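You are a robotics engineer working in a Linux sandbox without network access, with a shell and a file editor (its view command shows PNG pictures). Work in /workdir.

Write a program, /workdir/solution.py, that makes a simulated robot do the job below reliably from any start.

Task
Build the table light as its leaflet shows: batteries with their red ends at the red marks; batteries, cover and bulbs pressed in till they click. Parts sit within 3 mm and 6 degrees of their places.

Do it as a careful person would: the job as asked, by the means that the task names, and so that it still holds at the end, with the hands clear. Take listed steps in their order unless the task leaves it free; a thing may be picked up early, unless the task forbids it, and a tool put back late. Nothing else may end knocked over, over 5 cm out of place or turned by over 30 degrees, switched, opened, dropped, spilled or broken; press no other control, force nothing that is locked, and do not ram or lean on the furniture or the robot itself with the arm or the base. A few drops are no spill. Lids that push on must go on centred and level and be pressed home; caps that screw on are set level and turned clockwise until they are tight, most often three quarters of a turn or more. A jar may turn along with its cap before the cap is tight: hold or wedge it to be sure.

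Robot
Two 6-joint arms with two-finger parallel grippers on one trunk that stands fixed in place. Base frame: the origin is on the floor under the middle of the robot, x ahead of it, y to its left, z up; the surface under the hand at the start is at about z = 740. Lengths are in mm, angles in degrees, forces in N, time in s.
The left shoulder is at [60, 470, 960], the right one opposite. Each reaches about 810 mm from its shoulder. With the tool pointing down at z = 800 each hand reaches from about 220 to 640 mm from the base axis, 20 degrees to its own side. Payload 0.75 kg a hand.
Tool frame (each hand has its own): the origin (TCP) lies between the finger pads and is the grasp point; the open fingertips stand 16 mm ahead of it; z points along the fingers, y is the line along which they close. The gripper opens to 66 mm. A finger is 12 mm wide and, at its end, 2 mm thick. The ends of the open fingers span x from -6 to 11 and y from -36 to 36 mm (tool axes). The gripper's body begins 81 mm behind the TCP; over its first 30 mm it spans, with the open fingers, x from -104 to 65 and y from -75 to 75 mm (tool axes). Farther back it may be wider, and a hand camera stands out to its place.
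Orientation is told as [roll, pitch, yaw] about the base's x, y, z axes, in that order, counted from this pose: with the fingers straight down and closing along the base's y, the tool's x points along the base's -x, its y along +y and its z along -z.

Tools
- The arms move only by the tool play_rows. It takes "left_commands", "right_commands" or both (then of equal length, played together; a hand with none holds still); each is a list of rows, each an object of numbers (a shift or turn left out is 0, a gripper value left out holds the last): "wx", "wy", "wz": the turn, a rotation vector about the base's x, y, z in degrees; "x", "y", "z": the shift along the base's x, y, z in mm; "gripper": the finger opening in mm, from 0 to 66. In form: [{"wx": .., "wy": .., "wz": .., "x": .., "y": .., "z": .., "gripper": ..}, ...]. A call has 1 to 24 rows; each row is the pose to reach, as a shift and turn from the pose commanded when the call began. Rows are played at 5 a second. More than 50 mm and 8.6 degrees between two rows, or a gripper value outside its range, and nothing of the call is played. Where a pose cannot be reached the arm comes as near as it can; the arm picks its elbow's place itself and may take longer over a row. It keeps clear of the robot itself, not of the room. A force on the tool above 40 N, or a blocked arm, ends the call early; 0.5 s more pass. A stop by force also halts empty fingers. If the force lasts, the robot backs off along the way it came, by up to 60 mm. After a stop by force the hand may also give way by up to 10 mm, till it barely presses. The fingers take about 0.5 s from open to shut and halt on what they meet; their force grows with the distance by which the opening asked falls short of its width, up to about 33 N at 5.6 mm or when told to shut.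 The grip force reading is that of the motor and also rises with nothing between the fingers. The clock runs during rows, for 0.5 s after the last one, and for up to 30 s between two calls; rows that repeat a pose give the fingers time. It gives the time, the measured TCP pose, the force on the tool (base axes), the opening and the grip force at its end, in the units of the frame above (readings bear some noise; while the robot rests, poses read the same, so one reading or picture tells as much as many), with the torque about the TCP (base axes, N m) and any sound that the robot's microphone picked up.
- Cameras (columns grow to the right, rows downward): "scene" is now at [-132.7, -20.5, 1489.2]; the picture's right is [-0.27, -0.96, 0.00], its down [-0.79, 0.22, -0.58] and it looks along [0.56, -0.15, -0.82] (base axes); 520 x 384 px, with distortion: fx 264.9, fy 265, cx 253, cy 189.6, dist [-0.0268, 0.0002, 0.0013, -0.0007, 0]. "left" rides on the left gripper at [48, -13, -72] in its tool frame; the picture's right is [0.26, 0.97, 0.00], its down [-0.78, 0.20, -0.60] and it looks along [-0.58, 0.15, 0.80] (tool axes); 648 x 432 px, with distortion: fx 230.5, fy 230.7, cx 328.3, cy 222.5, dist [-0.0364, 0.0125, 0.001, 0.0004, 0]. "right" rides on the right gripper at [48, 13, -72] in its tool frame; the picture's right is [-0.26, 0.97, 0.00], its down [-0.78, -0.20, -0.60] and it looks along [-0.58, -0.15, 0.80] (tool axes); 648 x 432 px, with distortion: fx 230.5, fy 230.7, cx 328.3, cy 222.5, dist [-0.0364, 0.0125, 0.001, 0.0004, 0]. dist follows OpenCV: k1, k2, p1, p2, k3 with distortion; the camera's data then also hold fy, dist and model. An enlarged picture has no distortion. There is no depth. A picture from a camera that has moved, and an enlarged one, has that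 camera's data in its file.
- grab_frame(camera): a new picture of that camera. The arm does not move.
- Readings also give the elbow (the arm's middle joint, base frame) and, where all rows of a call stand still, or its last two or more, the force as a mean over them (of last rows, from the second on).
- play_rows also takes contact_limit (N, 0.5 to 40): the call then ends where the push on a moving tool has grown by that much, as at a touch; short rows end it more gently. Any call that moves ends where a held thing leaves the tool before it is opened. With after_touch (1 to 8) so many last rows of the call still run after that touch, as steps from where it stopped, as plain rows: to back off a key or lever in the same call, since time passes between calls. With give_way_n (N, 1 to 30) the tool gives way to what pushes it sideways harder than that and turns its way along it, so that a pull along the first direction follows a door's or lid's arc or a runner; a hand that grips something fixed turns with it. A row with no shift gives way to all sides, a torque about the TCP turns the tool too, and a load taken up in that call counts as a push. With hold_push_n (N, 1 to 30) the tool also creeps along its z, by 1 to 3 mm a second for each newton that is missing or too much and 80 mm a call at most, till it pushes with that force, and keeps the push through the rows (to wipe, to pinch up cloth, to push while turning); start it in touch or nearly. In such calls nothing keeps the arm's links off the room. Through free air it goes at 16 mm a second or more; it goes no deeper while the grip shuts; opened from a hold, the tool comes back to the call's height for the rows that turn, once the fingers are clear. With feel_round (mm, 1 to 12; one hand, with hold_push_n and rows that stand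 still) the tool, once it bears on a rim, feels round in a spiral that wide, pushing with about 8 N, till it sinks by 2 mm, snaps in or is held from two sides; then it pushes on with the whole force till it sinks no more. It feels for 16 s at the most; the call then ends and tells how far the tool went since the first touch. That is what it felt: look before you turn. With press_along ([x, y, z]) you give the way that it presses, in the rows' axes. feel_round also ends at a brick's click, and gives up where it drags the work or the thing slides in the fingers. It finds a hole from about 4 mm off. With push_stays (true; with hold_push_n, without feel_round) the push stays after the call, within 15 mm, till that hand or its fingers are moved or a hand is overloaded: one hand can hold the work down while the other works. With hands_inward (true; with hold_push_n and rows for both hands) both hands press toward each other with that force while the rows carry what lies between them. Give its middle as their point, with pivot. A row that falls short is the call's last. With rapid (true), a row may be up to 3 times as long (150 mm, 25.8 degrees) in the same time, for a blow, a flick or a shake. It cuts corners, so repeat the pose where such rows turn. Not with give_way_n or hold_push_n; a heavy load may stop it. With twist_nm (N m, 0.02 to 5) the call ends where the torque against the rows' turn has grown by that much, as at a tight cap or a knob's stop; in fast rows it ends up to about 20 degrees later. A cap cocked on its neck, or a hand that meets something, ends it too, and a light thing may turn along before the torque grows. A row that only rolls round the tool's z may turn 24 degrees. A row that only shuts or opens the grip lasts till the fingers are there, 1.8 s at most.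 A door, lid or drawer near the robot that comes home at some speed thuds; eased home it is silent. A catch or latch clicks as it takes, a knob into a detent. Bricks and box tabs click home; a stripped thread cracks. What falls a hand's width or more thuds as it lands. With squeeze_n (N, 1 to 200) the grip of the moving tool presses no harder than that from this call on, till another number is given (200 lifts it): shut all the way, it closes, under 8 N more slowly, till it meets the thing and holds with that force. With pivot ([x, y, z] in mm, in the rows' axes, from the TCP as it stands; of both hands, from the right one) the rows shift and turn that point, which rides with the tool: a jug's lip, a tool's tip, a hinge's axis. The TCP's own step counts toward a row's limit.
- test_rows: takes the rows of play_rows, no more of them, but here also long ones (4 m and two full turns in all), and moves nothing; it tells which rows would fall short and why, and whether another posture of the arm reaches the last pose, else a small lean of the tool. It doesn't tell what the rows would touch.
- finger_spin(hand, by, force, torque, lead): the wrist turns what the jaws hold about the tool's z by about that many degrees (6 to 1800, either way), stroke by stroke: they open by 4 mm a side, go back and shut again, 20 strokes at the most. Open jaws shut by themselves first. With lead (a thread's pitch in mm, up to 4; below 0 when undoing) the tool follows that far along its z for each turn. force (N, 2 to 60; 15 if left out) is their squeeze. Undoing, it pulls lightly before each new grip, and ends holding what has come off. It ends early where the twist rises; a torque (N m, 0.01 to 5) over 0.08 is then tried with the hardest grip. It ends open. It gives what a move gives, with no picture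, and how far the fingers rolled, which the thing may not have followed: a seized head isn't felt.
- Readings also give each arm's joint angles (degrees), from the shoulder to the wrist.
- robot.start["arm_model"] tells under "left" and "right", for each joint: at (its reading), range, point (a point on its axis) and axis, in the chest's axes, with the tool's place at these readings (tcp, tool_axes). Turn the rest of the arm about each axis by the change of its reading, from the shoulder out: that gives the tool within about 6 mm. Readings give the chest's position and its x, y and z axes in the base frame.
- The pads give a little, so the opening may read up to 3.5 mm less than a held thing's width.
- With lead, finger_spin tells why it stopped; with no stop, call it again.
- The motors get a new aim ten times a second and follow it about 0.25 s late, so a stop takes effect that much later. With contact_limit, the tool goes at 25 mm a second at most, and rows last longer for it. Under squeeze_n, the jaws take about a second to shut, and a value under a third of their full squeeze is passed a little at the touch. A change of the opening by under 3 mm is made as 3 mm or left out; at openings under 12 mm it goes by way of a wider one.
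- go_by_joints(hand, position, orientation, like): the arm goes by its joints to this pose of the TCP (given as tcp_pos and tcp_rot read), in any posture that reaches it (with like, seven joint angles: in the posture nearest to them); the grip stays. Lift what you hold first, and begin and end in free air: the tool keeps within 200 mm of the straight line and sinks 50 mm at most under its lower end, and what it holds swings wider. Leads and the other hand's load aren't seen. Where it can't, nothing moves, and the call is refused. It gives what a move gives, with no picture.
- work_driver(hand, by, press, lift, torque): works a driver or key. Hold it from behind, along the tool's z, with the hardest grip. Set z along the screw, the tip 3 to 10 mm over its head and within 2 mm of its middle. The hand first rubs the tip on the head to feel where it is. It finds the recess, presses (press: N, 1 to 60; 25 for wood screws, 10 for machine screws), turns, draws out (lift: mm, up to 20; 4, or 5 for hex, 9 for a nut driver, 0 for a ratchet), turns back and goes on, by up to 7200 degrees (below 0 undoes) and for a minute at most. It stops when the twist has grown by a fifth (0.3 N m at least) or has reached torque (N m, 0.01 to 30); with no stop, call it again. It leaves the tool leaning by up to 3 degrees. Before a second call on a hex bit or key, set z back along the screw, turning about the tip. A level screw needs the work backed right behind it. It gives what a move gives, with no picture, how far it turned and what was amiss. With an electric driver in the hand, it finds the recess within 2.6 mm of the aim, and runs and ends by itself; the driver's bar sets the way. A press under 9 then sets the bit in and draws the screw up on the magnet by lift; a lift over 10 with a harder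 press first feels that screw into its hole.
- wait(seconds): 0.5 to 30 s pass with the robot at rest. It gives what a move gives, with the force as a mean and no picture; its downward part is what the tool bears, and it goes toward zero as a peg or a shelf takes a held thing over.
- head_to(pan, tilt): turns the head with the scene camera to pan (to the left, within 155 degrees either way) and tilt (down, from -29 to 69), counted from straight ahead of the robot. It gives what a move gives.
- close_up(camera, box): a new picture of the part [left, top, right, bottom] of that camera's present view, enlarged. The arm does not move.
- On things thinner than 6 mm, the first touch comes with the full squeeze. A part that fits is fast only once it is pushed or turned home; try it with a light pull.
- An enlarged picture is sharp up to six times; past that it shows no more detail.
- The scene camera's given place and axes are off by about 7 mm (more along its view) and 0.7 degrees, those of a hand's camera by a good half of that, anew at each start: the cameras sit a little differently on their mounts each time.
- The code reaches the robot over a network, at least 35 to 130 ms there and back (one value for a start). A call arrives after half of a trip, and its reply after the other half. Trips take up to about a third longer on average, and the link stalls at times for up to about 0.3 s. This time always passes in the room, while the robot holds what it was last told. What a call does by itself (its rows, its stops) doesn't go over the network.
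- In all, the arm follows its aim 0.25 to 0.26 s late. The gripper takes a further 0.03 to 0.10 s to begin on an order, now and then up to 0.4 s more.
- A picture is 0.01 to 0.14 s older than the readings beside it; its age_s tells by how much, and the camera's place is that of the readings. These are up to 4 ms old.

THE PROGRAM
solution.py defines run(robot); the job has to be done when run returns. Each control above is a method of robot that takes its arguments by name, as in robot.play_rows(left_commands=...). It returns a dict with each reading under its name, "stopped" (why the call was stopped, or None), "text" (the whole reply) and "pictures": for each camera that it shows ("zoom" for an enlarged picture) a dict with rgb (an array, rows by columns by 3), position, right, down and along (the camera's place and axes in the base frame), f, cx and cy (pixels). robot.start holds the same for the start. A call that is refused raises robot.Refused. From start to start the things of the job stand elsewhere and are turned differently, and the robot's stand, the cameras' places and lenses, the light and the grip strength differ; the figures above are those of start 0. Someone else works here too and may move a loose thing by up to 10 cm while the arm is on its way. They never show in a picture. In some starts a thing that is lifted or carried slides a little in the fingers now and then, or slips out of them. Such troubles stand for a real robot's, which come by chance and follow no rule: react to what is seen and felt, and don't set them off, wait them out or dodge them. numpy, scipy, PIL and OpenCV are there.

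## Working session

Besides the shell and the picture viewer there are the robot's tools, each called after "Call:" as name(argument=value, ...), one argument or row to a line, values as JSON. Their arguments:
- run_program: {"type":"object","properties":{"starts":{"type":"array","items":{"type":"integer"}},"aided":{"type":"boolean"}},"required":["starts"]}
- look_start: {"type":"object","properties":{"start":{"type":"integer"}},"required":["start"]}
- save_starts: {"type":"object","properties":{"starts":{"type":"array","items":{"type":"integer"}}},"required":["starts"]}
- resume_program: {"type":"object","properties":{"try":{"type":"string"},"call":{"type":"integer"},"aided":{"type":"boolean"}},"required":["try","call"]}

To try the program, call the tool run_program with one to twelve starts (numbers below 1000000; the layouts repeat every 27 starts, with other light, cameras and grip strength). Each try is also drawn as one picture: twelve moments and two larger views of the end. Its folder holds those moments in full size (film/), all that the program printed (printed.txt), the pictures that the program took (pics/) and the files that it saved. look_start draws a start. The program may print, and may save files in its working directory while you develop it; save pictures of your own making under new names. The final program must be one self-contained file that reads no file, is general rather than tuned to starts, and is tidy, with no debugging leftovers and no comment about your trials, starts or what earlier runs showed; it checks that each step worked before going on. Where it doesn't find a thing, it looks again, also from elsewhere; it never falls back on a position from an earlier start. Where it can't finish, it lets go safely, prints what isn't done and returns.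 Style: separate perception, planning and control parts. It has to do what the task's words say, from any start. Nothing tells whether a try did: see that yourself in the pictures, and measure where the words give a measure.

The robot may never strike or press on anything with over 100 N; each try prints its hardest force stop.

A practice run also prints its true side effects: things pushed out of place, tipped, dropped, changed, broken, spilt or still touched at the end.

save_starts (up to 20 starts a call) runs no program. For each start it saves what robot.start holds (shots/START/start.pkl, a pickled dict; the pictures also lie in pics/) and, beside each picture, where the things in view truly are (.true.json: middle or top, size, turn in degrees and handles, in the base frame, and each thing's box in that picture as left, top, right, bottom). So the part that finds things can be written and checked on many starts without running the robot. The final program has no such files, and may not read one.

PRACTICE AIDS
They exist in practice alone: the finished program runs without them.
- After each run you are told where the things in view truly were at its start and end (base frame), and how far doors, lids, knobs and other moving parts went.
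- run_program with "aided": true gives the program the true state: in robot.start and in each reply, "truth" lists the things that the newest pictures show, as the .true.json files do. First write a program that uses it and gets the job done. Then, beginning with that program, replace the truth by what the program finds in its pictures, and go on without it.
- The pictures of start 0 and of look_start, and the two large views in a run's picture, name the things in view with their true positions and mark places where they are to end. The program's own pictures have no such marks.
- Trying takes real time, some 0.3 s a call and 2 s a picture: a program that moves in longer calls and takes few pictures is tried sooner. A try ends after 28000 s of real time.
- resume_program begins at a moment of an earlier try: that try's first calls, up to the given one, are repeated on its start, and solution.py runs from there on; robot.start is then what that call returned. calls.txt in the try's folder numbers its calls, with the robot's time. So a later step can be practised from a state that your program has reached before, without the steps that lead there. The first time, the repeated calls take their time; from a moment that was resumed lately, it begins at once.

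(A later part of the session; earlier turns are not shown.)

```bash
cd /workdir; ls -la . src tools exp runs; wc -l src/*.py
```

```text
.:
total 196
drwxr-xr-x 12 agent agent   4096 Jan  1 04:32 .
drwxr-xr-x 22 root  root    4096 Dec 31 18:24 ..
-rw-r--r--  1 agent agent     25 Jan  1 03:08 .gitignore
drwxr-xr-x  2 agent agent   4096 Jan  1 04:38 __pycache__
drwxr-xr-x  2 agent agent   4096 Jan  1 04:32 dbg
drwxr-xr-x  2 agent agent   4096 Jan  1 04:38 exp
drwxr-xr-x  2 agent agent   4096 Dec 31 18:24 pics
drwxr-xr-x 35 agent agent   4096 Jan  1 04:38 runs
drwxr-xr-x 32 agent agent   4096 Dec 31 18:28 shots
-rw-r--r--  1 agent agent 137794 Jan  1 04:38 solution.py
drwxr-xr-x  2 agent agent   4096 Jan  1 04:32 src
drwxr-xr-x  3 agent agent   4096 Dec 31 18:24 start0
drwxr-xr-x  2 agent agent   4096 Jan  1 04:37 tools
drwxr-xr-x  3 agent agent   4096 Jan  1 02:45 v

exp:
total 48
drwxr-xr-x  2 agent agent 4096 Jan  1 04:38 .
drwxr-xr-x 12 agent agent 4096 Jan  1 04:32 ..
-rw-r--r--  1 agent agent 1953 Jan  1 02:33 cal.py
-rw-r--r--  1 agent agent 2948 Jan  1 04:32 dog.py
-rw-r--r--  1 agent agent 1772 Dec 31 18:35 kin0.py
-rw-r--r--  1 agent agent 1950 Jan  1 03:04 mv0.py
-rw-r--r--  1 agent agent  767 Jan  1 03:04 push.py
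-rw-r--r--  1 agent agent 1343 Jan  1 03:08 stiff.py
-rw-r--r--  1 agent agent 3473 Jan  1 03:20 surv.py
-rw-r--r--  1 agent agent  939 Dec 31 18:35 survey.py
-rw-r--r--  1 agent agent  745 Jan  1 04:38 tiny.py
-rw-r--r--  1 agent agent 3423 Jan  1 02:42 tour.py

runs:
total 140
drwxr-xr-x 35 agent agent 4096 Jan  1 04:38 .
drwxr-xr-x 12 agent agent 4096 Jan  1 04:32 ..
drwxr-xr-x  4 agent agent 4096 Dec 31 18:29 003_start0
drwxr-xr-x  4 agent agent 4096 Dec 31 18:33 004_start0
drwxr-xr-x  4 agent agent 4096 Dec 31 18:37 005_start0
drwxr-xr-x  4 agent agent 4096 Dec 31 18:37 005_start1
drwxr-xr-x  4 agent agent 4096 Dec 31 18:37 005_start2
drwxr-xr-x  4 agent agent 4096 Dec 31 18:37 005_start3
drwxr-xr-x  4 agent agent 4096 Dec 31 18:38 006_start1
drwxr-xr-x  4 agent agent 4096 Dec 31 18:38 006_start6
drwxr-xr-x  4 agent agent 4096 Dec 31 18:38 006_start9
drwxr-xr-x  4 agent agent 4096 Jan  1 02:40 007_start1
drwxr-xr-x  4 agent agent 4096 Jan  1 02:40 007_start6
drwxr-xr-x  4 agent agent 4096 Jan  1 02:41 007_start9
drwxr-xr-x  4 agent agent 4096 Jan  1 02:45 008_start3
drwxr-xr-x  4 agent agent 4096 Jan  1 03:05 009_start25
drwxr-xr-x  4 agent agent 4096 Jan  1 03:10 010_start25
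drwxr-xr-x  4 agent agent 4096 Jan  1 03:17 011_start0
drwxr-xr-x  4 agent agent 4096 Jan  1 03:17 011_start1
drwxr-xr-x  4 agent agent 4096 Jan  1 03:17 011_start3
drwxr-xr-x  4 agent agent 4096 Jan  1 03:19 012_start0
drwxr-xr-x  4 agent agent 4096 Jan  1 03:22 013_start1
drwxr-xr-x  4 agent agent 4096 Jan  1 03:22 013_start10
drwxr-xr-x  4 agent agent 4096 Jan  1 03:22 013_start11
drwxr-xr-x  4 agent agent 4096 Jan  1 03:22 013_start13
drwxr-xr-x  4 agent agent 4096 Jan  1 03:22 013_start2
drwxr-xr-x  4 agent agent 4096 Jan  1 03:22 013_start3
drwxr-xr-x  4 agent agent 4096 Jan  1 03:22 013_start4
drwxr-xr-x  4 agent agent 4096 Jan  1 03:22 013_start5
drwxr-xr-x  4 agent agent 4096 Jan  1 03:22 013_start6
drwxr-xr-x  4 agent agent 4096 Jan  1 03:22 013_start7
drwxr-xr-x  4 agent agent 4096 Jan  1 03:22 013_start8
drwxr-xr-x  4 agent agent 4096 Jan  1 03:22 013_start9
drwxr-xr-x  5 agent agent 4096 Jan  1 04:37 014_start8
drwxr-xr-x  5 agent agent 4096 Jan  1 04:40 015_start8

src:
total 168
drwxr-xr-x  2 agent agent  4096 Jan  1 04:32 .
drwxr-xr-x 12 agent agent  4096 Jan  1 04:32 ..
-rw-r--r--  1 agent agent  2048 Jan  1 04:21 a_geom.py
-rw-r--r--  1 agent agent  9886 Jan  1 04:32 b_shapes.py
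-rw-r--r--  1 agent agent  3717 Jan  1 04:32 c_things.py
-rw-r--r--  1 agent agent  6313 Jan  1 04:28 d_arm.py
-rw-r--r--  1 agent agent 11130 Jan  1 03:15 e_track.py
-rw-r--r--  1 agent agent  5665 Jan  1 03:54 f_calib.py
-rw-r--r--  1 agent agent  4920 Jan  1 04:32 g_eyes.py
-rw-r--r--  1 agent agent  7994 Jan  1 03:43 h_paint.py
-rw-r--r--  1 agent agent 15799 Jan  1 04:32 i_find.py
-rw-r--r--  1 agent agent  2850 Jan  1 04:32 i_gauge.py
-rw-r--r--  1 agent agent  4406 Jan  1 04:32 i_world.py
-rw-r--r--  1 agent agent  6762 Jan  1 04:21 j_room.py
-rw-r--r--  1 agent agent 20285 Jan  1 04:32 k_plan.py
-rw-r--r--  1 agent agent  7526 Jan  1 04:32 m_control.py
-rw-r--r--  1 agent agent 12371 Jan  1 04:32 n_scout.py
-rw-r--r--  1 agent agent 12408 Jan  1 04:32 o_build.py

tools:
total 72
drwxr-xr-x  2 agent agent 4096 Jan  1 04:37 .
drwxr-xr-x 12 agent agent 4096 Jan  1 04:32 ..
-rwxr-xr-x  1 agent agent  255 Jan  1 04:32 build.sh
-rw-r--r--  1 agent agent  407 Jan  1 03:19 data.py
-rw-r--r--  1 agent agent 2242 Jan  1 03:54 det.py
-rw-r--r--  1 agent agent 1212 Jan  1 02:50 dev.py
-rw-r--r--  1 agent agent 2287 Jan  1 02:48 geofit.py
-rw-r--r--  1 agent agent  386 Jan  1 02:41 k.py
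-rw-r--r--  1 agent agent 1648 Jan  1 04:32 lib.py
-rw-r--r--  1 agent agent 2932 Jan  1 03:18 mock0.py
-rw-r--r--  1 agent agent  825 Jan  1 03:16 mock1.py
-rw-r--r--  1 agent agent  617 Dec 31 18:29 mont.py
-rw-r--r--  1 agent agent  811 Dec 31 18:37 mos.py
-rw-r--r--  1 agent agent 3053 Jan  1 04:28 plansim.py
-rwxr-xr-x  1 agent agent  248 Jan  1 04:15 ps.sh
-rw-r--r--  1 agent agent 1117 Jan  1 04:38 show.py
-rw-r--r--  1 agent agent  164 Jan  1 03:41 sub.py
-rw-r--r--  1 agent agent  653 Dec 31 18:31 tr.py
    67 src/a_geom.py
   207 src/b_shapes.py
    81 src/c_things.py
   139 src/d_arm.py
   226 src/e_track.py
   125 src/f_calib.py
    98 src/g_eyes.py
   141 src/h_paint.py
   296 src/i_find.py
    62 src/i_gauge.py
    92 src/i_world.py
   138 src/j_room.py
   358 src/k_plan.py
   147 src/m_control.py
   239 src/n_scout.py
   255 src/o_build.py
  2671 total
```

```bash
cd /workdir; cat src/a_geom.py src/b_shapes.py src/c_things.py src/d_arm.py
```

```text
import numpy as np
import cv2
from scipy.linalg import block_diag
from scipy.optimize import linear_sum_assignment
from scipy.spatial import ConvexHull, cKDTree
from scipy.spatial.transform import Rotation

UP = np.array([0.0, 0.0, 1.0])


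def unit(v):
    v = np.asarray(v, float)
    return v / np.maximum(np.linalg.norm(v, axis=-1, keepdims=True), 1e-12)


def rot(vec):
    """Rotation matrix of a rotation vector in degrees."""
    return cv2.Rodrigues(np.radians(np.asarray(vec, float)))[0]


def rotvec(R):
    return np.degrees(Rotation.from_matrix(R).as_rotvec())


def pose(R=np.eye(3), p=(0, 0, 0)):
    R, p = np.asarray(R, float), np.asarray(p, float)
    T = np.zeros(np.broadcast_shapes(R.shape[:-2], p.shape[:-1]) + (4, 4))
    T[..., :3, :3], T[..., :3, 3], T[..., 3, 3] = R, p, 1
    return T


def inv(T):
    back = np.swapaxes(T[..., :3, :3], -1, -2)
    return pose(back, -(back @ T[..., :3, 3:])[..., 0])


def apply(T, points):
    """Points (n x 3, or one) moved by a pose, or by each of many poses."""
    points = np.asarray(points, float)
    shift = T[..., :3, 3] if points.ndim == 1 else T[..., None, :3, 3]
    return points @ np.swapaxes(T[..., :3, :3], -1, -2) + shift


def shifted(T, by):
    return pose(T[..., :3, :3], T[..., :3, 3] + by)


def twist_pose(twist, centre):
    """The rigid motion that shifts by twist[:3] (mm) and turns by twist[3:] (deg) about centre."""
    R = rot(twist[3:])
    return pose(R, centre + twist[:3] - R @ centre)


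def twist_between(A, B, centre=None):
    """The twist about centre (else A's origin) that takes pose A to pose B."""
    centre = A[:3, 3] if centre is None else centre
    motion = B @ inv(A)
    return np.r_[apply(motion, centre) - centre, rotvec(motion[:3, :3])]


def angle_between(a, b):
    return np.degrees(np.arccos(np.clip((unit(a) * unit(b)).sum(axis=-1), -1, 1)))


def turn_between(a, b):
    """The least turn, as a rotation vector, that takes direction a to direction b."""
    return unit(np.cross(a, b) + (1e-9, 2e-9, 0)) * angle_between(a, b)


# ======================================================================================
# Shapes: what the things look like (edges to match) and what room they take (solids)
# ======================================================================================

# How the log colour changes on stepping over an edge into a thing. ANY has no set way.
ANY = (0.0, 0.0, 0.0)
DARK = (-0.33, -0.33, -0.33)
BRASS = (0.7, 0.7, -1.4)
TINT = {"red": (1.0, -0.8, -0.2), "yellow": (0.5, 0.5, -1.0), "green": (-1.0, 1.0, 0.0),
        "purple": (0.1, -1.0, 0.9), "blue": (-0.8, 0.0, 0.8)}
NO_EDGES = np.zeros((0, 12))


class Solid:
    """A convex body: its corners and the planes (n . x + d <= 0) that bound it."""

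    def __init__(self, corners):
        hull = ConvexHull(corners)
        self.corners = np.asarray(corners, float)[hull.vertices]
        self.planes = np.unique(hull.equations.round(5), axis=0)

    @classmethod
    def box(cls, xs, ys, zs):
        return cls([(x, y, z) for x in xs for y in ys for z in zs])

    @classmethod
    def turned(cls, profile):
        turn = np.linspace(0, 2 * np.pi, 16, endpoint=False)
        return cls([(r * np.cos(a), r * np.sin(a), z) for z, r in profile for a in turn])

    def skin(self, step):
        """Points on the body's surface, about step apart, among them its corners."""
        rows = [self.corners]
        for a, b, c in self.corners[ConvexHull(self.corners).simplices]:
            n = int(max(np.linalg.norm(b - a), np.linalg.norm(c - a), np.linalg.norm(c - b)) / step * 2) + 1
            i, j = np.triu_indices(n + 1)
            rows.append(a + (b - a) * i[:, None] / n + (c - a) * (1 - j[:, None] / n))
        points = np.vstack(rows)
        sides = (np.abs(points @ self.planes[:, :3].T + self.planes[:, 3]) < 0.01).sum(axis=1)
        points = points[np.argsort(-sides, kind="stable")]
        tree, free, kept = cKDTree(points), np.ones(len(points), bool), []
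        for i in range(len(points)):
            if free[i] or i < len(self.corners):
                kept.append(i)
                free[tree.query_ball_point(points[i], 0.8 * step)] = False
        return points[kept]

    def met_at(self, points, eye, swell):
        """At what share of the way from the eye to each point the body, swollen by so many mm,
        is met; 1 if it is not."""
        start = eye @ self.planes[:, :3].T + self.planes[:, 3] - swell
        rate = (points - eye) @ self.planes[:, :3].T
        cross = -start / np.where(np.abs(rate) < 1e-9, 1e-9, rate)
        enter = np.maximum(np.where(rate <= -1e-9, cross, 0.0).max(axis=1), 0.0)
        leave = np.minimum(np.where(rate > -1e-9, cross, 1.0).min(axis=1), 1.0)
        return np.where(enter < leave, enter, 1.0)

    def hides(self, points, eye, swell):
        return self.met_at(points, eye, swell) < 1


def outside_by(excess):
    """The signed distance to a body, from how far points exceed its bounds along each axis."""
    return np.linalg.norm(np.maximum(excess, 0), axis=-1) + np.minimum(excess.max(axis=-1), 0)


def line_edges(a, b, outward, tint, step):
    """Edge samples as rows: point, tangent, outward direction, tint."""
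    a, b = np.array(a, float), np.array(b, float)
    n = max(2, int(np.linalg.norm(b - a) / step))
    share = (np.arange(n)[:, None] + 0.5) / n
    return np.c_[a + share * (b - a), np.tile(np.r_[unit(b - a), outward, tint], (n, 1))]


def circle_edges(centre, radius, tint, n):
    turn = (np.arange(n) + 0.5) * 2 * np.pi / n
    out = np.c_[np.cos(turn), np.sin(turn), np.zeros(n)]
    return np.c_[np.array(centre) + radius * out, np.cross(UP, out), out, np.tile(tint, (n, 1))]


def outline_edges(xs, ys, z, tint, step):
    (x0, x1), (y0, y1) = xs, ys
    sides = [((x0, y0), (x1, y0), (0, -1)), ((x0, y1), (x1, y1), (0, 1)),
             ((x0, y0), (x0, y1), (-1, 0)), ((x1, y0), (x1, y1), (1, 0))]
    return np.vstack([line_edges((*a, z), (*b, z), (*o, 0), tint, step) for a, b, o in sides])


def box_silhouette(bounds, eye, tint, step, foot=True):
    """The edges of a box that part a face turned to the eye from one turned away."""
    rows = [NO_EDGES]
    for i, j, k in ((0, 1, 2), (0, 2, 1), (1, 2, 0)):
        for si, sj in ((0, 0), (0, 1), (1, 0), (1, 1)):
            seen_i = (eye[i] - bounds[i][si]) * (2 * si - 1) > 0
            seen_j = (eye[j] - bounds[j][sj]) * (2 * sj - 1) > 0
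            if seen_i != seen_j and (foot or (j, sj) != (2, 0)):
                a, b, out = np.zeros((3, 3))
                a[i], a[j], a[k] = bounds[i][si], bounds[j][sj], bounds[k][0]
                b[i], b[j], b[k] = a[i], a[j], bounds[k][1]
                out[i], out[j] = 2 * si - 1, 2 * sj - 1
                rows.append(line_edges(a, b, out, tint, step))
    return np.vstack(rows)


def own_edges(rows, eye, solids, tints):
    """Drops the samples that a thing hides itself, and those with their own tint behind them."""
    for solid in solids:
        rows = rows[~solid.hides(rows[:, :3], eye, -0.15)]
    for solid, tint in zip(solids, tints):
        if any(tint):
            beyond = rows[:, :3] + 0.4 * rows[:, 6:9]
            behind = solid.hides(beyond + 60 * unit(beyond - eye), eye, 0.0)
            rows = rows[~(behind & np.all(rows[:, 9:] == tint, axis=1))]
    return rows


class Blocks:
    """A thing of boxes with marks on them. A box is (xs, ys, zs, tint, step, foot);
    a plain one is (xs, ys, zs) and only takes room."""

    def __init__(self, boxes, marks=(), plain=()):
        self.boxes = boxes
        self.marks = np.vstack([NO_EDGES, *marks])
        self.bounds = np.array([box[:3] for box in (*boxes, *plain)], float)
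        self.solids = [Solid.box(*bounds) for bounds in self.bounds]

    def distance(self, points):
        return np.min([outside_by(np.maximum(bounds[:, 0] - points, points - bounds[:, 1]))
                       for bounds in self.bounds], axis=0)

    def edges(self, eye):
        rows = np.vstack([NO_EDGES] + [box_silhouette(box[:3], eye, *box[3:]) for box in self.boxes])
        return np.vstack([own_edges(rows, eye, self.solids, [box[3] for box in self.boxes]),
                          own_edges(self.marks, eye, self.solids, [])])


class Turned:
    """A thing that is round about its z: pieces (profile of (z, radius), tint), and rings
    (z, radius, tint, way) where the colour changes; way points from the tint to the rest,
    as (radial, axial)."""

    def __init__(self, pieces, rings=(), step=1.5):
        self.pieces, self.rings, self.step = pieces, rings, step
        self.solids = [Solid.turned(profile) for profile, _ in pieces]
        self.tints = [tint for _, tint in pieces]
        self.length = max(z for profile, _ in pieces for z, _ in profile)
        self.radius = max(r for profile, _ in pieces for _, r in profile)

    def distance(self, points):
        r, z = np.hypot(points[:, 0], points[:, 1]), points[:, 2]
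        return np.min([outside_by(np.c_[r - max(radius for _, radius in profile),
                                        np.maximum(profile[0][0] - z, z - profile[-1][0])])
                       for profile, _ in self.pieces], axis=0)

    def edges(self, eye):
        off, rows = max(np.hypot(eye[0], eye[1]), 1e-6), []
        for profile, tint in self.pieces:
            outline = [(profile[0][0], 0.0), *profile, (profile[-1][0], 0.0)]
            normals = [unit([z1 - z0, r0 - r1]) for (z0, r0), (z1, r1) in zip(outline, outline[1:])]
            for i, (z, r) in enumerate(profile):
                ring = self._ring(z, r, tint, unit(normals[i] + normals[i + 1]))
                ahead = off * ring[:, 0] / r - r
                seen = [n[0] * ahead + n[1] * (eye[2] - z) > 0 for n in normals[i:i + 2]]
                rows.append(ring[seen[0] != seen[1]])
            for (z0, r0), (z1, r1), n in zip(profile, profile[1:], normals[1:]):
                cos = (r0 - n[1] / n[0] * (eye[2] - z0)) / off
                if abs(cos) < 0.97 and z1 - z0 > 1.6:
                    for sin in np.array([-1, 1]) * np.sqrt(1 - cos * cos):
                        rows.append(line_edges((r0 * cos, r0 * sin, z0), (r1 * cos, r1 * sin, z1),
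                                               (cos * n[0], sin * n[0], n[1]), tint, self.step))
        turned_eye = np.array([off, 0.0, eye[2]])
        marks = np.vstack([NO_EDGES] + [self._ring(*ring) for ring in self.rings])
        rows = np.vstack([own_edges(np.vstack(rows), turned_eye, self.solids, self.tints),
                          own_edges(marks, turned_eye, self.solids, [])])
        spin = np.array([[eye[0], eye[1], 0], [-eye[1], eye[0], 0], [0, 0, off]]) / off
        rows[:, :9] = (rows[:, :9].reshape(-1, 3) @ spin).reshape(-1, 9)
        return rows

    def _ring(self, z, r, tint, way):
        rows = circle_edges((0, 0, z), r, tint, max(8, int(2 * np.pi * r / self.step)))
        rows[:, 6:9] = way[0] * rows[:, 6:9] + way[1] * UP
        return rows


CAUTION = {"stem": (2.0, 1.5), "leaflet": (3.0, 2.0), "mat": (-1.5, 0.3), "tray": (-1.0, 0.4), "base": (0.0, 0.3)}


class Thing:
    """A shape at a pose T. Berth is the room that has to stay round it; care, how much it
    matters to leave more."""

    def __init__(self, name, shape, T, berth=None, care=None):
        self.name, self.shape, self.T = name, shape, T
        usual = CAUTION.get(name, (0.6, 0.5))
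        self.berth, self.care = (usual[0] if berth is None else berth), (usual[1] if care is None else care)
        corners = np.vstack([solid.corners for solid in shape.solids])
        self.middle = (corners.min(axis=0) + corners.max(axis=0)) / 2
        self.reach = np.linalg.norm(corners - self.middle, axis=1).max()
        self.corners, self.credit = corners, 1.0

    @property
    def centre(self):
        return apply(self.T, self.middle)

    def distance(self, points):
        return self.shape.distance(apply(inv(self.T), points))


# ======================================================================================
# The kit, as measured on the things themselves (mm, each in its own frame)
# ======================================================================================

TABLE_Z = 740.0
MAT_TOP = 8.0
MAT_TINT = (-0.9, -0.1, 1.0)
WOOD_TINT = (0.9, 0.1, -1.0)

BOARD_TOP = 30.0
HOLES = [np.array([50.0 * i, 28.0, BOARD_TOP]) for i in range(-2, 3)]
HOLDER_Y = -27.0
BAYS = [np.array([x, HOLDER_Y, 39.7]) for x in (-28.45, 28.45)]
RED_MARKS = [np.array([x, HOLDER_Y, 42.0]) for x in (-1.5, 55.4)]
PEG = 18.0
PIN = 8.0
KIT_STEMS = (60.0, 60.0, 80.0, 80.0, 100.0)
DISH_BELOW_TOP = 15.0
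RACK_HOLES = [np.array([x, y, 27.0]) for x, y in
              ((-115, -72), (-115, 0), (-115, 72), (-50, -36), (-50, 36))]
SMALL_RACK_HOLES = [np.array([30.0, 44.0 * i, 17.0]) for i in range(-2, 3)]


def base_shape(covered):
    boxes = [((-125, 125), (-55, 55), (0, BOARD_TOP), ANY, 6, False)]
    marks = [circle_edges(hole, 9.2, BRASS, 24) for hole in HOLES]
    marks += [circle_edges(hole - 0.1 * UP, 6.3, DARK, 24) for hole in HOLES]
    if covered:
        bounds = COVER.bounds[0] + [[0], [HOLDER_Y], [BOARD_TOP]]
        return Blocks(boxes + [(*bounds, DARK, 2.5, True)], marks)
    across = (HOLDER_Y - 10.95, HOLDER_Y + 10.95)
    boxes += [((-57.3, 57.3), across, (BOARD_TOP, 32.6), DARK, 2.5, True)]
    boxes += [(xs, across, (BOARD_TOP, 39.5), DARK, 2.5, True)
              for xs in ((-57.3, -42), (-15.2, 15.2), (42, 57.3))]
    marks += [outline_edges((x - 1.5, x + 1.5), (y - 7.1, y + 7.1), z, TINT["red"], 2)
              for x, y, z in RED_MARKS]
    return Blocks(boxes, marks)


def tray_shape():
    """The mat that carries the two racks and the battery cradles."""
    boxes = [((-170, 170), (-125, 125), (0, MAT_TOP), MAT_TINT, 8, False),
             ((-140, -25), (-105, 105), (MAT_TOP, 27), WOOD_TINT, 6, True),
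             ((15, 45), (-105, 105), (MAT_TOP, 17), WOOD_TINT, 6, True)]
    marks = [circle_edges(hole, 6.6, DARK, 16) for hole in RACK_HOLES]
    marks += [circle_edges(hole, 3.6, DARK, 14) for hole in SMALL_RACK_HOLES]
    cradles = [((88, 112), (y - 2.5, y + 2.5), (MAT_TOP, 19)) for y in (-66, -34, 34, 66)]
    return Blocks(boxes, marks, cradles)


def stem_shape(length):
    top = length
    return Turned([([(0, 4.3), (1.8, 5.8), (PEG, 5.8)], BRASS),
                   ([(PEG, 7.4), (top - 18, 7.4)], BRASS),
                   ([(top - 18, 19.5), (top - 15, 19.5)], ANY),
                   ([(top - 15, 15.4), (top - 10.8, 15.4), (top - 7.9, 12.95)], DARK),
                   ([(top - 7.9, 7.0), (top, 7.0)], DARK)],
                  [(top - 0.1, 3.7, DARK, (1, 0))], step=1.8)


def shade_shape(colour):
    return Turned([([(0, 18.75), (40, 18.75)], TINT[colour])], [(39.9, 15.9, DARK, (1, 0))], step=2.2)


COVER = Blocks([((-63.5, 63.5), (-14.5, 14.5), (0, 21.2), DARK, 2.0, True)])
BASE = base_shape(covered=False)
COVERED_BASE = base_shape(covered=True)
TRAY = tray_shape()
MAT = Blocks([((-170, 170), (-125, 125), (0, MAT_TOP), MAT_TINT, 8, False)])
LEAFLET = Blocks([((0, 3), (-210, 210), (0, 297), MAT_TINT, 10, True)])
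LEAFLET_LEAN = pose(rot((0, 30, 0)))
STEMS = {length: stem_shape(length) for length in sorted(set(KIT_STEMS))}
SHADES = {colour: shade_shape(colour) for colour in TINT}
BULB = Turned([([(0, 1.8), (1.4, 3.0), (PIN, 3.0)], ANY),
               ([(PIN, 6.2), (17, 6.2)], DARK),
               ([(17, 5.7), (21, 7.2), (27, 7.4), (33, 5.4), (37.5, 2.6), (38.8, 0.8)], ANY)],
              step=1.0)
BATTERY = Turned([([(0, 7.1), (36, 7.1)], TINT["blue"]), ([(36, 7.1), (49.8, 7.1)], TINT["red"])],
                 [(36, 7.1, (0.8, 0.0, -0.8), (0, -1))], step=1.5)


# ======================================================================================
# The arms and grippers: geometry (six joint angles q, in degrees)
# ======================================================================================

SIDE = {"left": -1.0, "right": 1.0}
SHOULDER = {hand: np.array([60.0, -470.0 * side, 960.0]) for hand, side in SIDE.items()}
UPPER_ARM = np.array([59.55, 0.0, 300.0])
FOREARM = 300.0
WRIST_TO_TCP = 199.7
TOOL_DOWN = np.diag([-1.0, 1.0, -1.0])
FINGERTIP = 16.0
FULL_OPENING = 66.0

# The wrist is kept bent one way, so that no path crosses its singularity.
JOINT_LOW = np.array([-120.0, -95.0, 22.0, -168.0, 14.0, -168.0])
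JOINT_HIGH = np.array([120.0, 70.5, 165.0, 168.0, 120.0, 168.0])
PARKED = np.array([-50.0, -25.0, 110.0, 0.0, 95.0, 0.0])
READY = np.array([20.0, -15.0, 88.0, 0.0, 95.0, 0.0])


def about(axis, angles):
    """Rotation matrices about x, y or z (0, 1, 2) for an array of angles."""
    angles = np.radians(np.asarray(angles, float))
    i, j = (axis + 1) % 3, (axis + 2) % 3
    R = np.zeros(angles.shape + (3, 3))
    R[..., axis, axis] = 1
    R[..., i, i] = R[..., j, j] = np.cos(angles)
    R[..., j, i] = np.sin(angles)
    R[..., i, j] = -R[..., j, i]
    return R


def links(hand, q):
    """The elbow, the wrist, the six joint axes and the tool's pose."""
    side, q = SIDE[hand], np.moveaxis(np.asarray(q, float), -1, 0)
    waist = about(2, side * q[0])
    elbow = SHOULDER[hand] + waist @ about(1, q[1]) @ UPPER_ARM
    forearm = waist @ about(1, q[1] + q[2]) @ about(2, side * q[3])
    wrist = elbow + FOREARM * forearm[..., 2]
    tool = forearm @ about(1, q[4]) @ about(2, side * q[5])
    axes = [side * waist[..., 2], waist[..., 1], waist[..., 1],
            side * forearm[..., 2], forearm[..., 1], side * tool[..., 2]]
    return elbow, wrist, axes, pose(tool, wrist + WRIST_TO_TCP * tool[..., 2])


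def forward(hand, q):
    return links(hand, q)[3]


def jacobian(hand, q, point):
    """The twist (mm, degrees) of a point that rides on the tool, for a degree of each joint."""
    elbow, wrist, axes, _ = links(hand, q)
    pivots = np.array([SHOULDER[hand], SHOULDER[hand], elbow, wrist, wrist, wrist])
    return np.c_[np.radians(np.cross(axes, point - pivots)), axes].T


def inverse(hand, T):
    """The joint angles for tool poses; a pose beyond reach gives a straight elbow."""
    side, R = SIDE[hand], T[..., :3, :3]
    x, y, z = np.moveaxis(T[..., :3, 3] - WRIST_TO_TCP * R[..., 2] - SHOULDER[hand], -1, 0)
    upper, crank = np.linalg.norm(UPPER_ARM), np.arctan2(UPPER_ARM[0], UPPER_ARM[2])
    span = np.sqrt(x * x + y * y + z * z)
    bend = np.arccos(np.clip((span ** 2 - upper ** 2 - FOREARM ** 2) / (2 * upper * FOREARM), -1, 1))
    lift = np.arctan2(FOREARM * np.sin(bend), upper + FOREARM * np.cos(bend))
    waist, shoulder, elbow = np.degrees(
        [np.arctan2(y, x), np.arctan2(np.hypot(x, y), z) - lift - crank, bend + crank])
    M = np.swapaxes(about(2, waist) @ about(1, shoulder + elbow), -1, -2) @ R
    roll, pitch, spin = np.degrees([np.arctan2(M[..., 1, 2], M[..., 0, 2]),
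                                    np.arccos(np.clip(M[..., 2, 2], -1, 1)),
                                    np.arctan2(M[..., 2, 1], -M[..., 2, 0])])
    return np.stack([side * waist, shoulder, elbow, side * roll, pitch, side * spin], axis=-1)


def joint_room(q):
    """How many degrees the posture is from its nearest limit; below 0 it cannot be taken."""
    return np.minimum(q - JOINT_LOW, JOINT_HIGH - q).min(axis=-1)


def sharpened(hand, q, T):
    """The joint angles near q that give the tool pose T, which is read more finely than they."""
    near = forward(hand, q)
    J = jacobian(hand, q, near[:3, 3])
    return q + np.linalg.solve(J.T @ J + 0.3 * np.eye(6), J.T @ twist_between(near, T))


def read_posture(reply, hand):
    R = Rotation.from_euler("xyz", reply[hand + "_tcp_rot"], degrees=True).as_matrix() @ TOOL_DOWN
    q = np.delete(np.array(reply[hand + "_joint angles"], float), 2)
    return sharpened(hand, q, pose(R, reply[hand + "_tcp_pos"]))


# A finger's cross sections: z, half its width about PAD_X, and its inner and outer face beyond
# the opening.
PAD_X = 3.5
FINGER = [(16, 5.0, 0.0, 2.3), (4, 9.2, 0.0, 7.6), (-30, 21.5, 3.7, 23.5), (-48, 28.5, 5.2, 28.5),
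          (-71, 20.5, 7.0, 28.5)]
HAND_BOXES = [((-25, 18), (-76, 76), (-98, -71)), ((-44, 26), (-22, 22), (-215, -97)),
              ((-120, -42), (-24, 24), (-142, -96)), ((15, 64), (-36, 36), (-100, -68))]


def finger_solid(sections, swell=0.0):
    """The finger on the +y side of a shut gripper, between some of its cross sections."""
    return Solid([(PAD_X + x * (half + swell), y, z + swell) for z, half, inner, outer in sections
                  for x in (-1, 1) for y in (inner - swell, outer + swell)])


FINGER_SKIN = np.vstack([finger_solid(FINGER[:2]).skin(3.5), finger_solid(FINGER[1:]).skin(10)])
HAND_CORNERS = np.vstack([Solid.box(*box).corners for box in HAND_BOXES])
HAND_SKIN = np.vstack([Solid.box(*box).skin(16) for box in HAND_BOXES])


def jaws_shape():
    """The outline of the open fingers' ends, as the hand's camera sees it."""
    outer = [(14.6, 15.15, -14), (10.47, 6.8, 6), (8.41, 2.56, 16)]
    inner = [(8.41, 0, 16), (-1.31, 0, 16), (-4.89, 0.98, 6), (-11.97, 2.94, -14)]
    marks = []
    for side in (-1, 1):
        for line, outward in ((outer, (1, side, 0.3)), (inner, (-0.5, -side, 0.5))):
            line = (np.array(line) + [0, FULL_OPENING / 2, 0]) * [1, side, 1]
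            marks += [line_edges(a, b, unit(outward), DARK, 0.8) for a, b in zip(line, line[1:])]
    return Blocks([], marks, [((3, 4), (0, 1), (8, 9))])


JAWS = jaws_shape()


def gripper_skin(opening):
    """Points all over a gripper, in its tool frame, at one opening or at each of many."""
    finger = FINGER_SKIN + np.multiply.outer(opening, [[0, 0.5, 0]])
    hand = np.broadcast_to(HAND_SKIN, np.shape(opening) + HAND_SKIN.shape)
    return np.concatenate([finger, finger * [1, -1, 1], hand], axis=-2)


def finger_blinds(mount, opening):
    """The fingers, a little swollen, as bodies in the frame of the hand's camera."""
    finger = finger_solid(FINGER, swell=1.2).corners + [0, opening / 2, 0]
    return [Solid(apply(inv(mount), finger * [1, side, 1])) for side in (-1, 1)]
```

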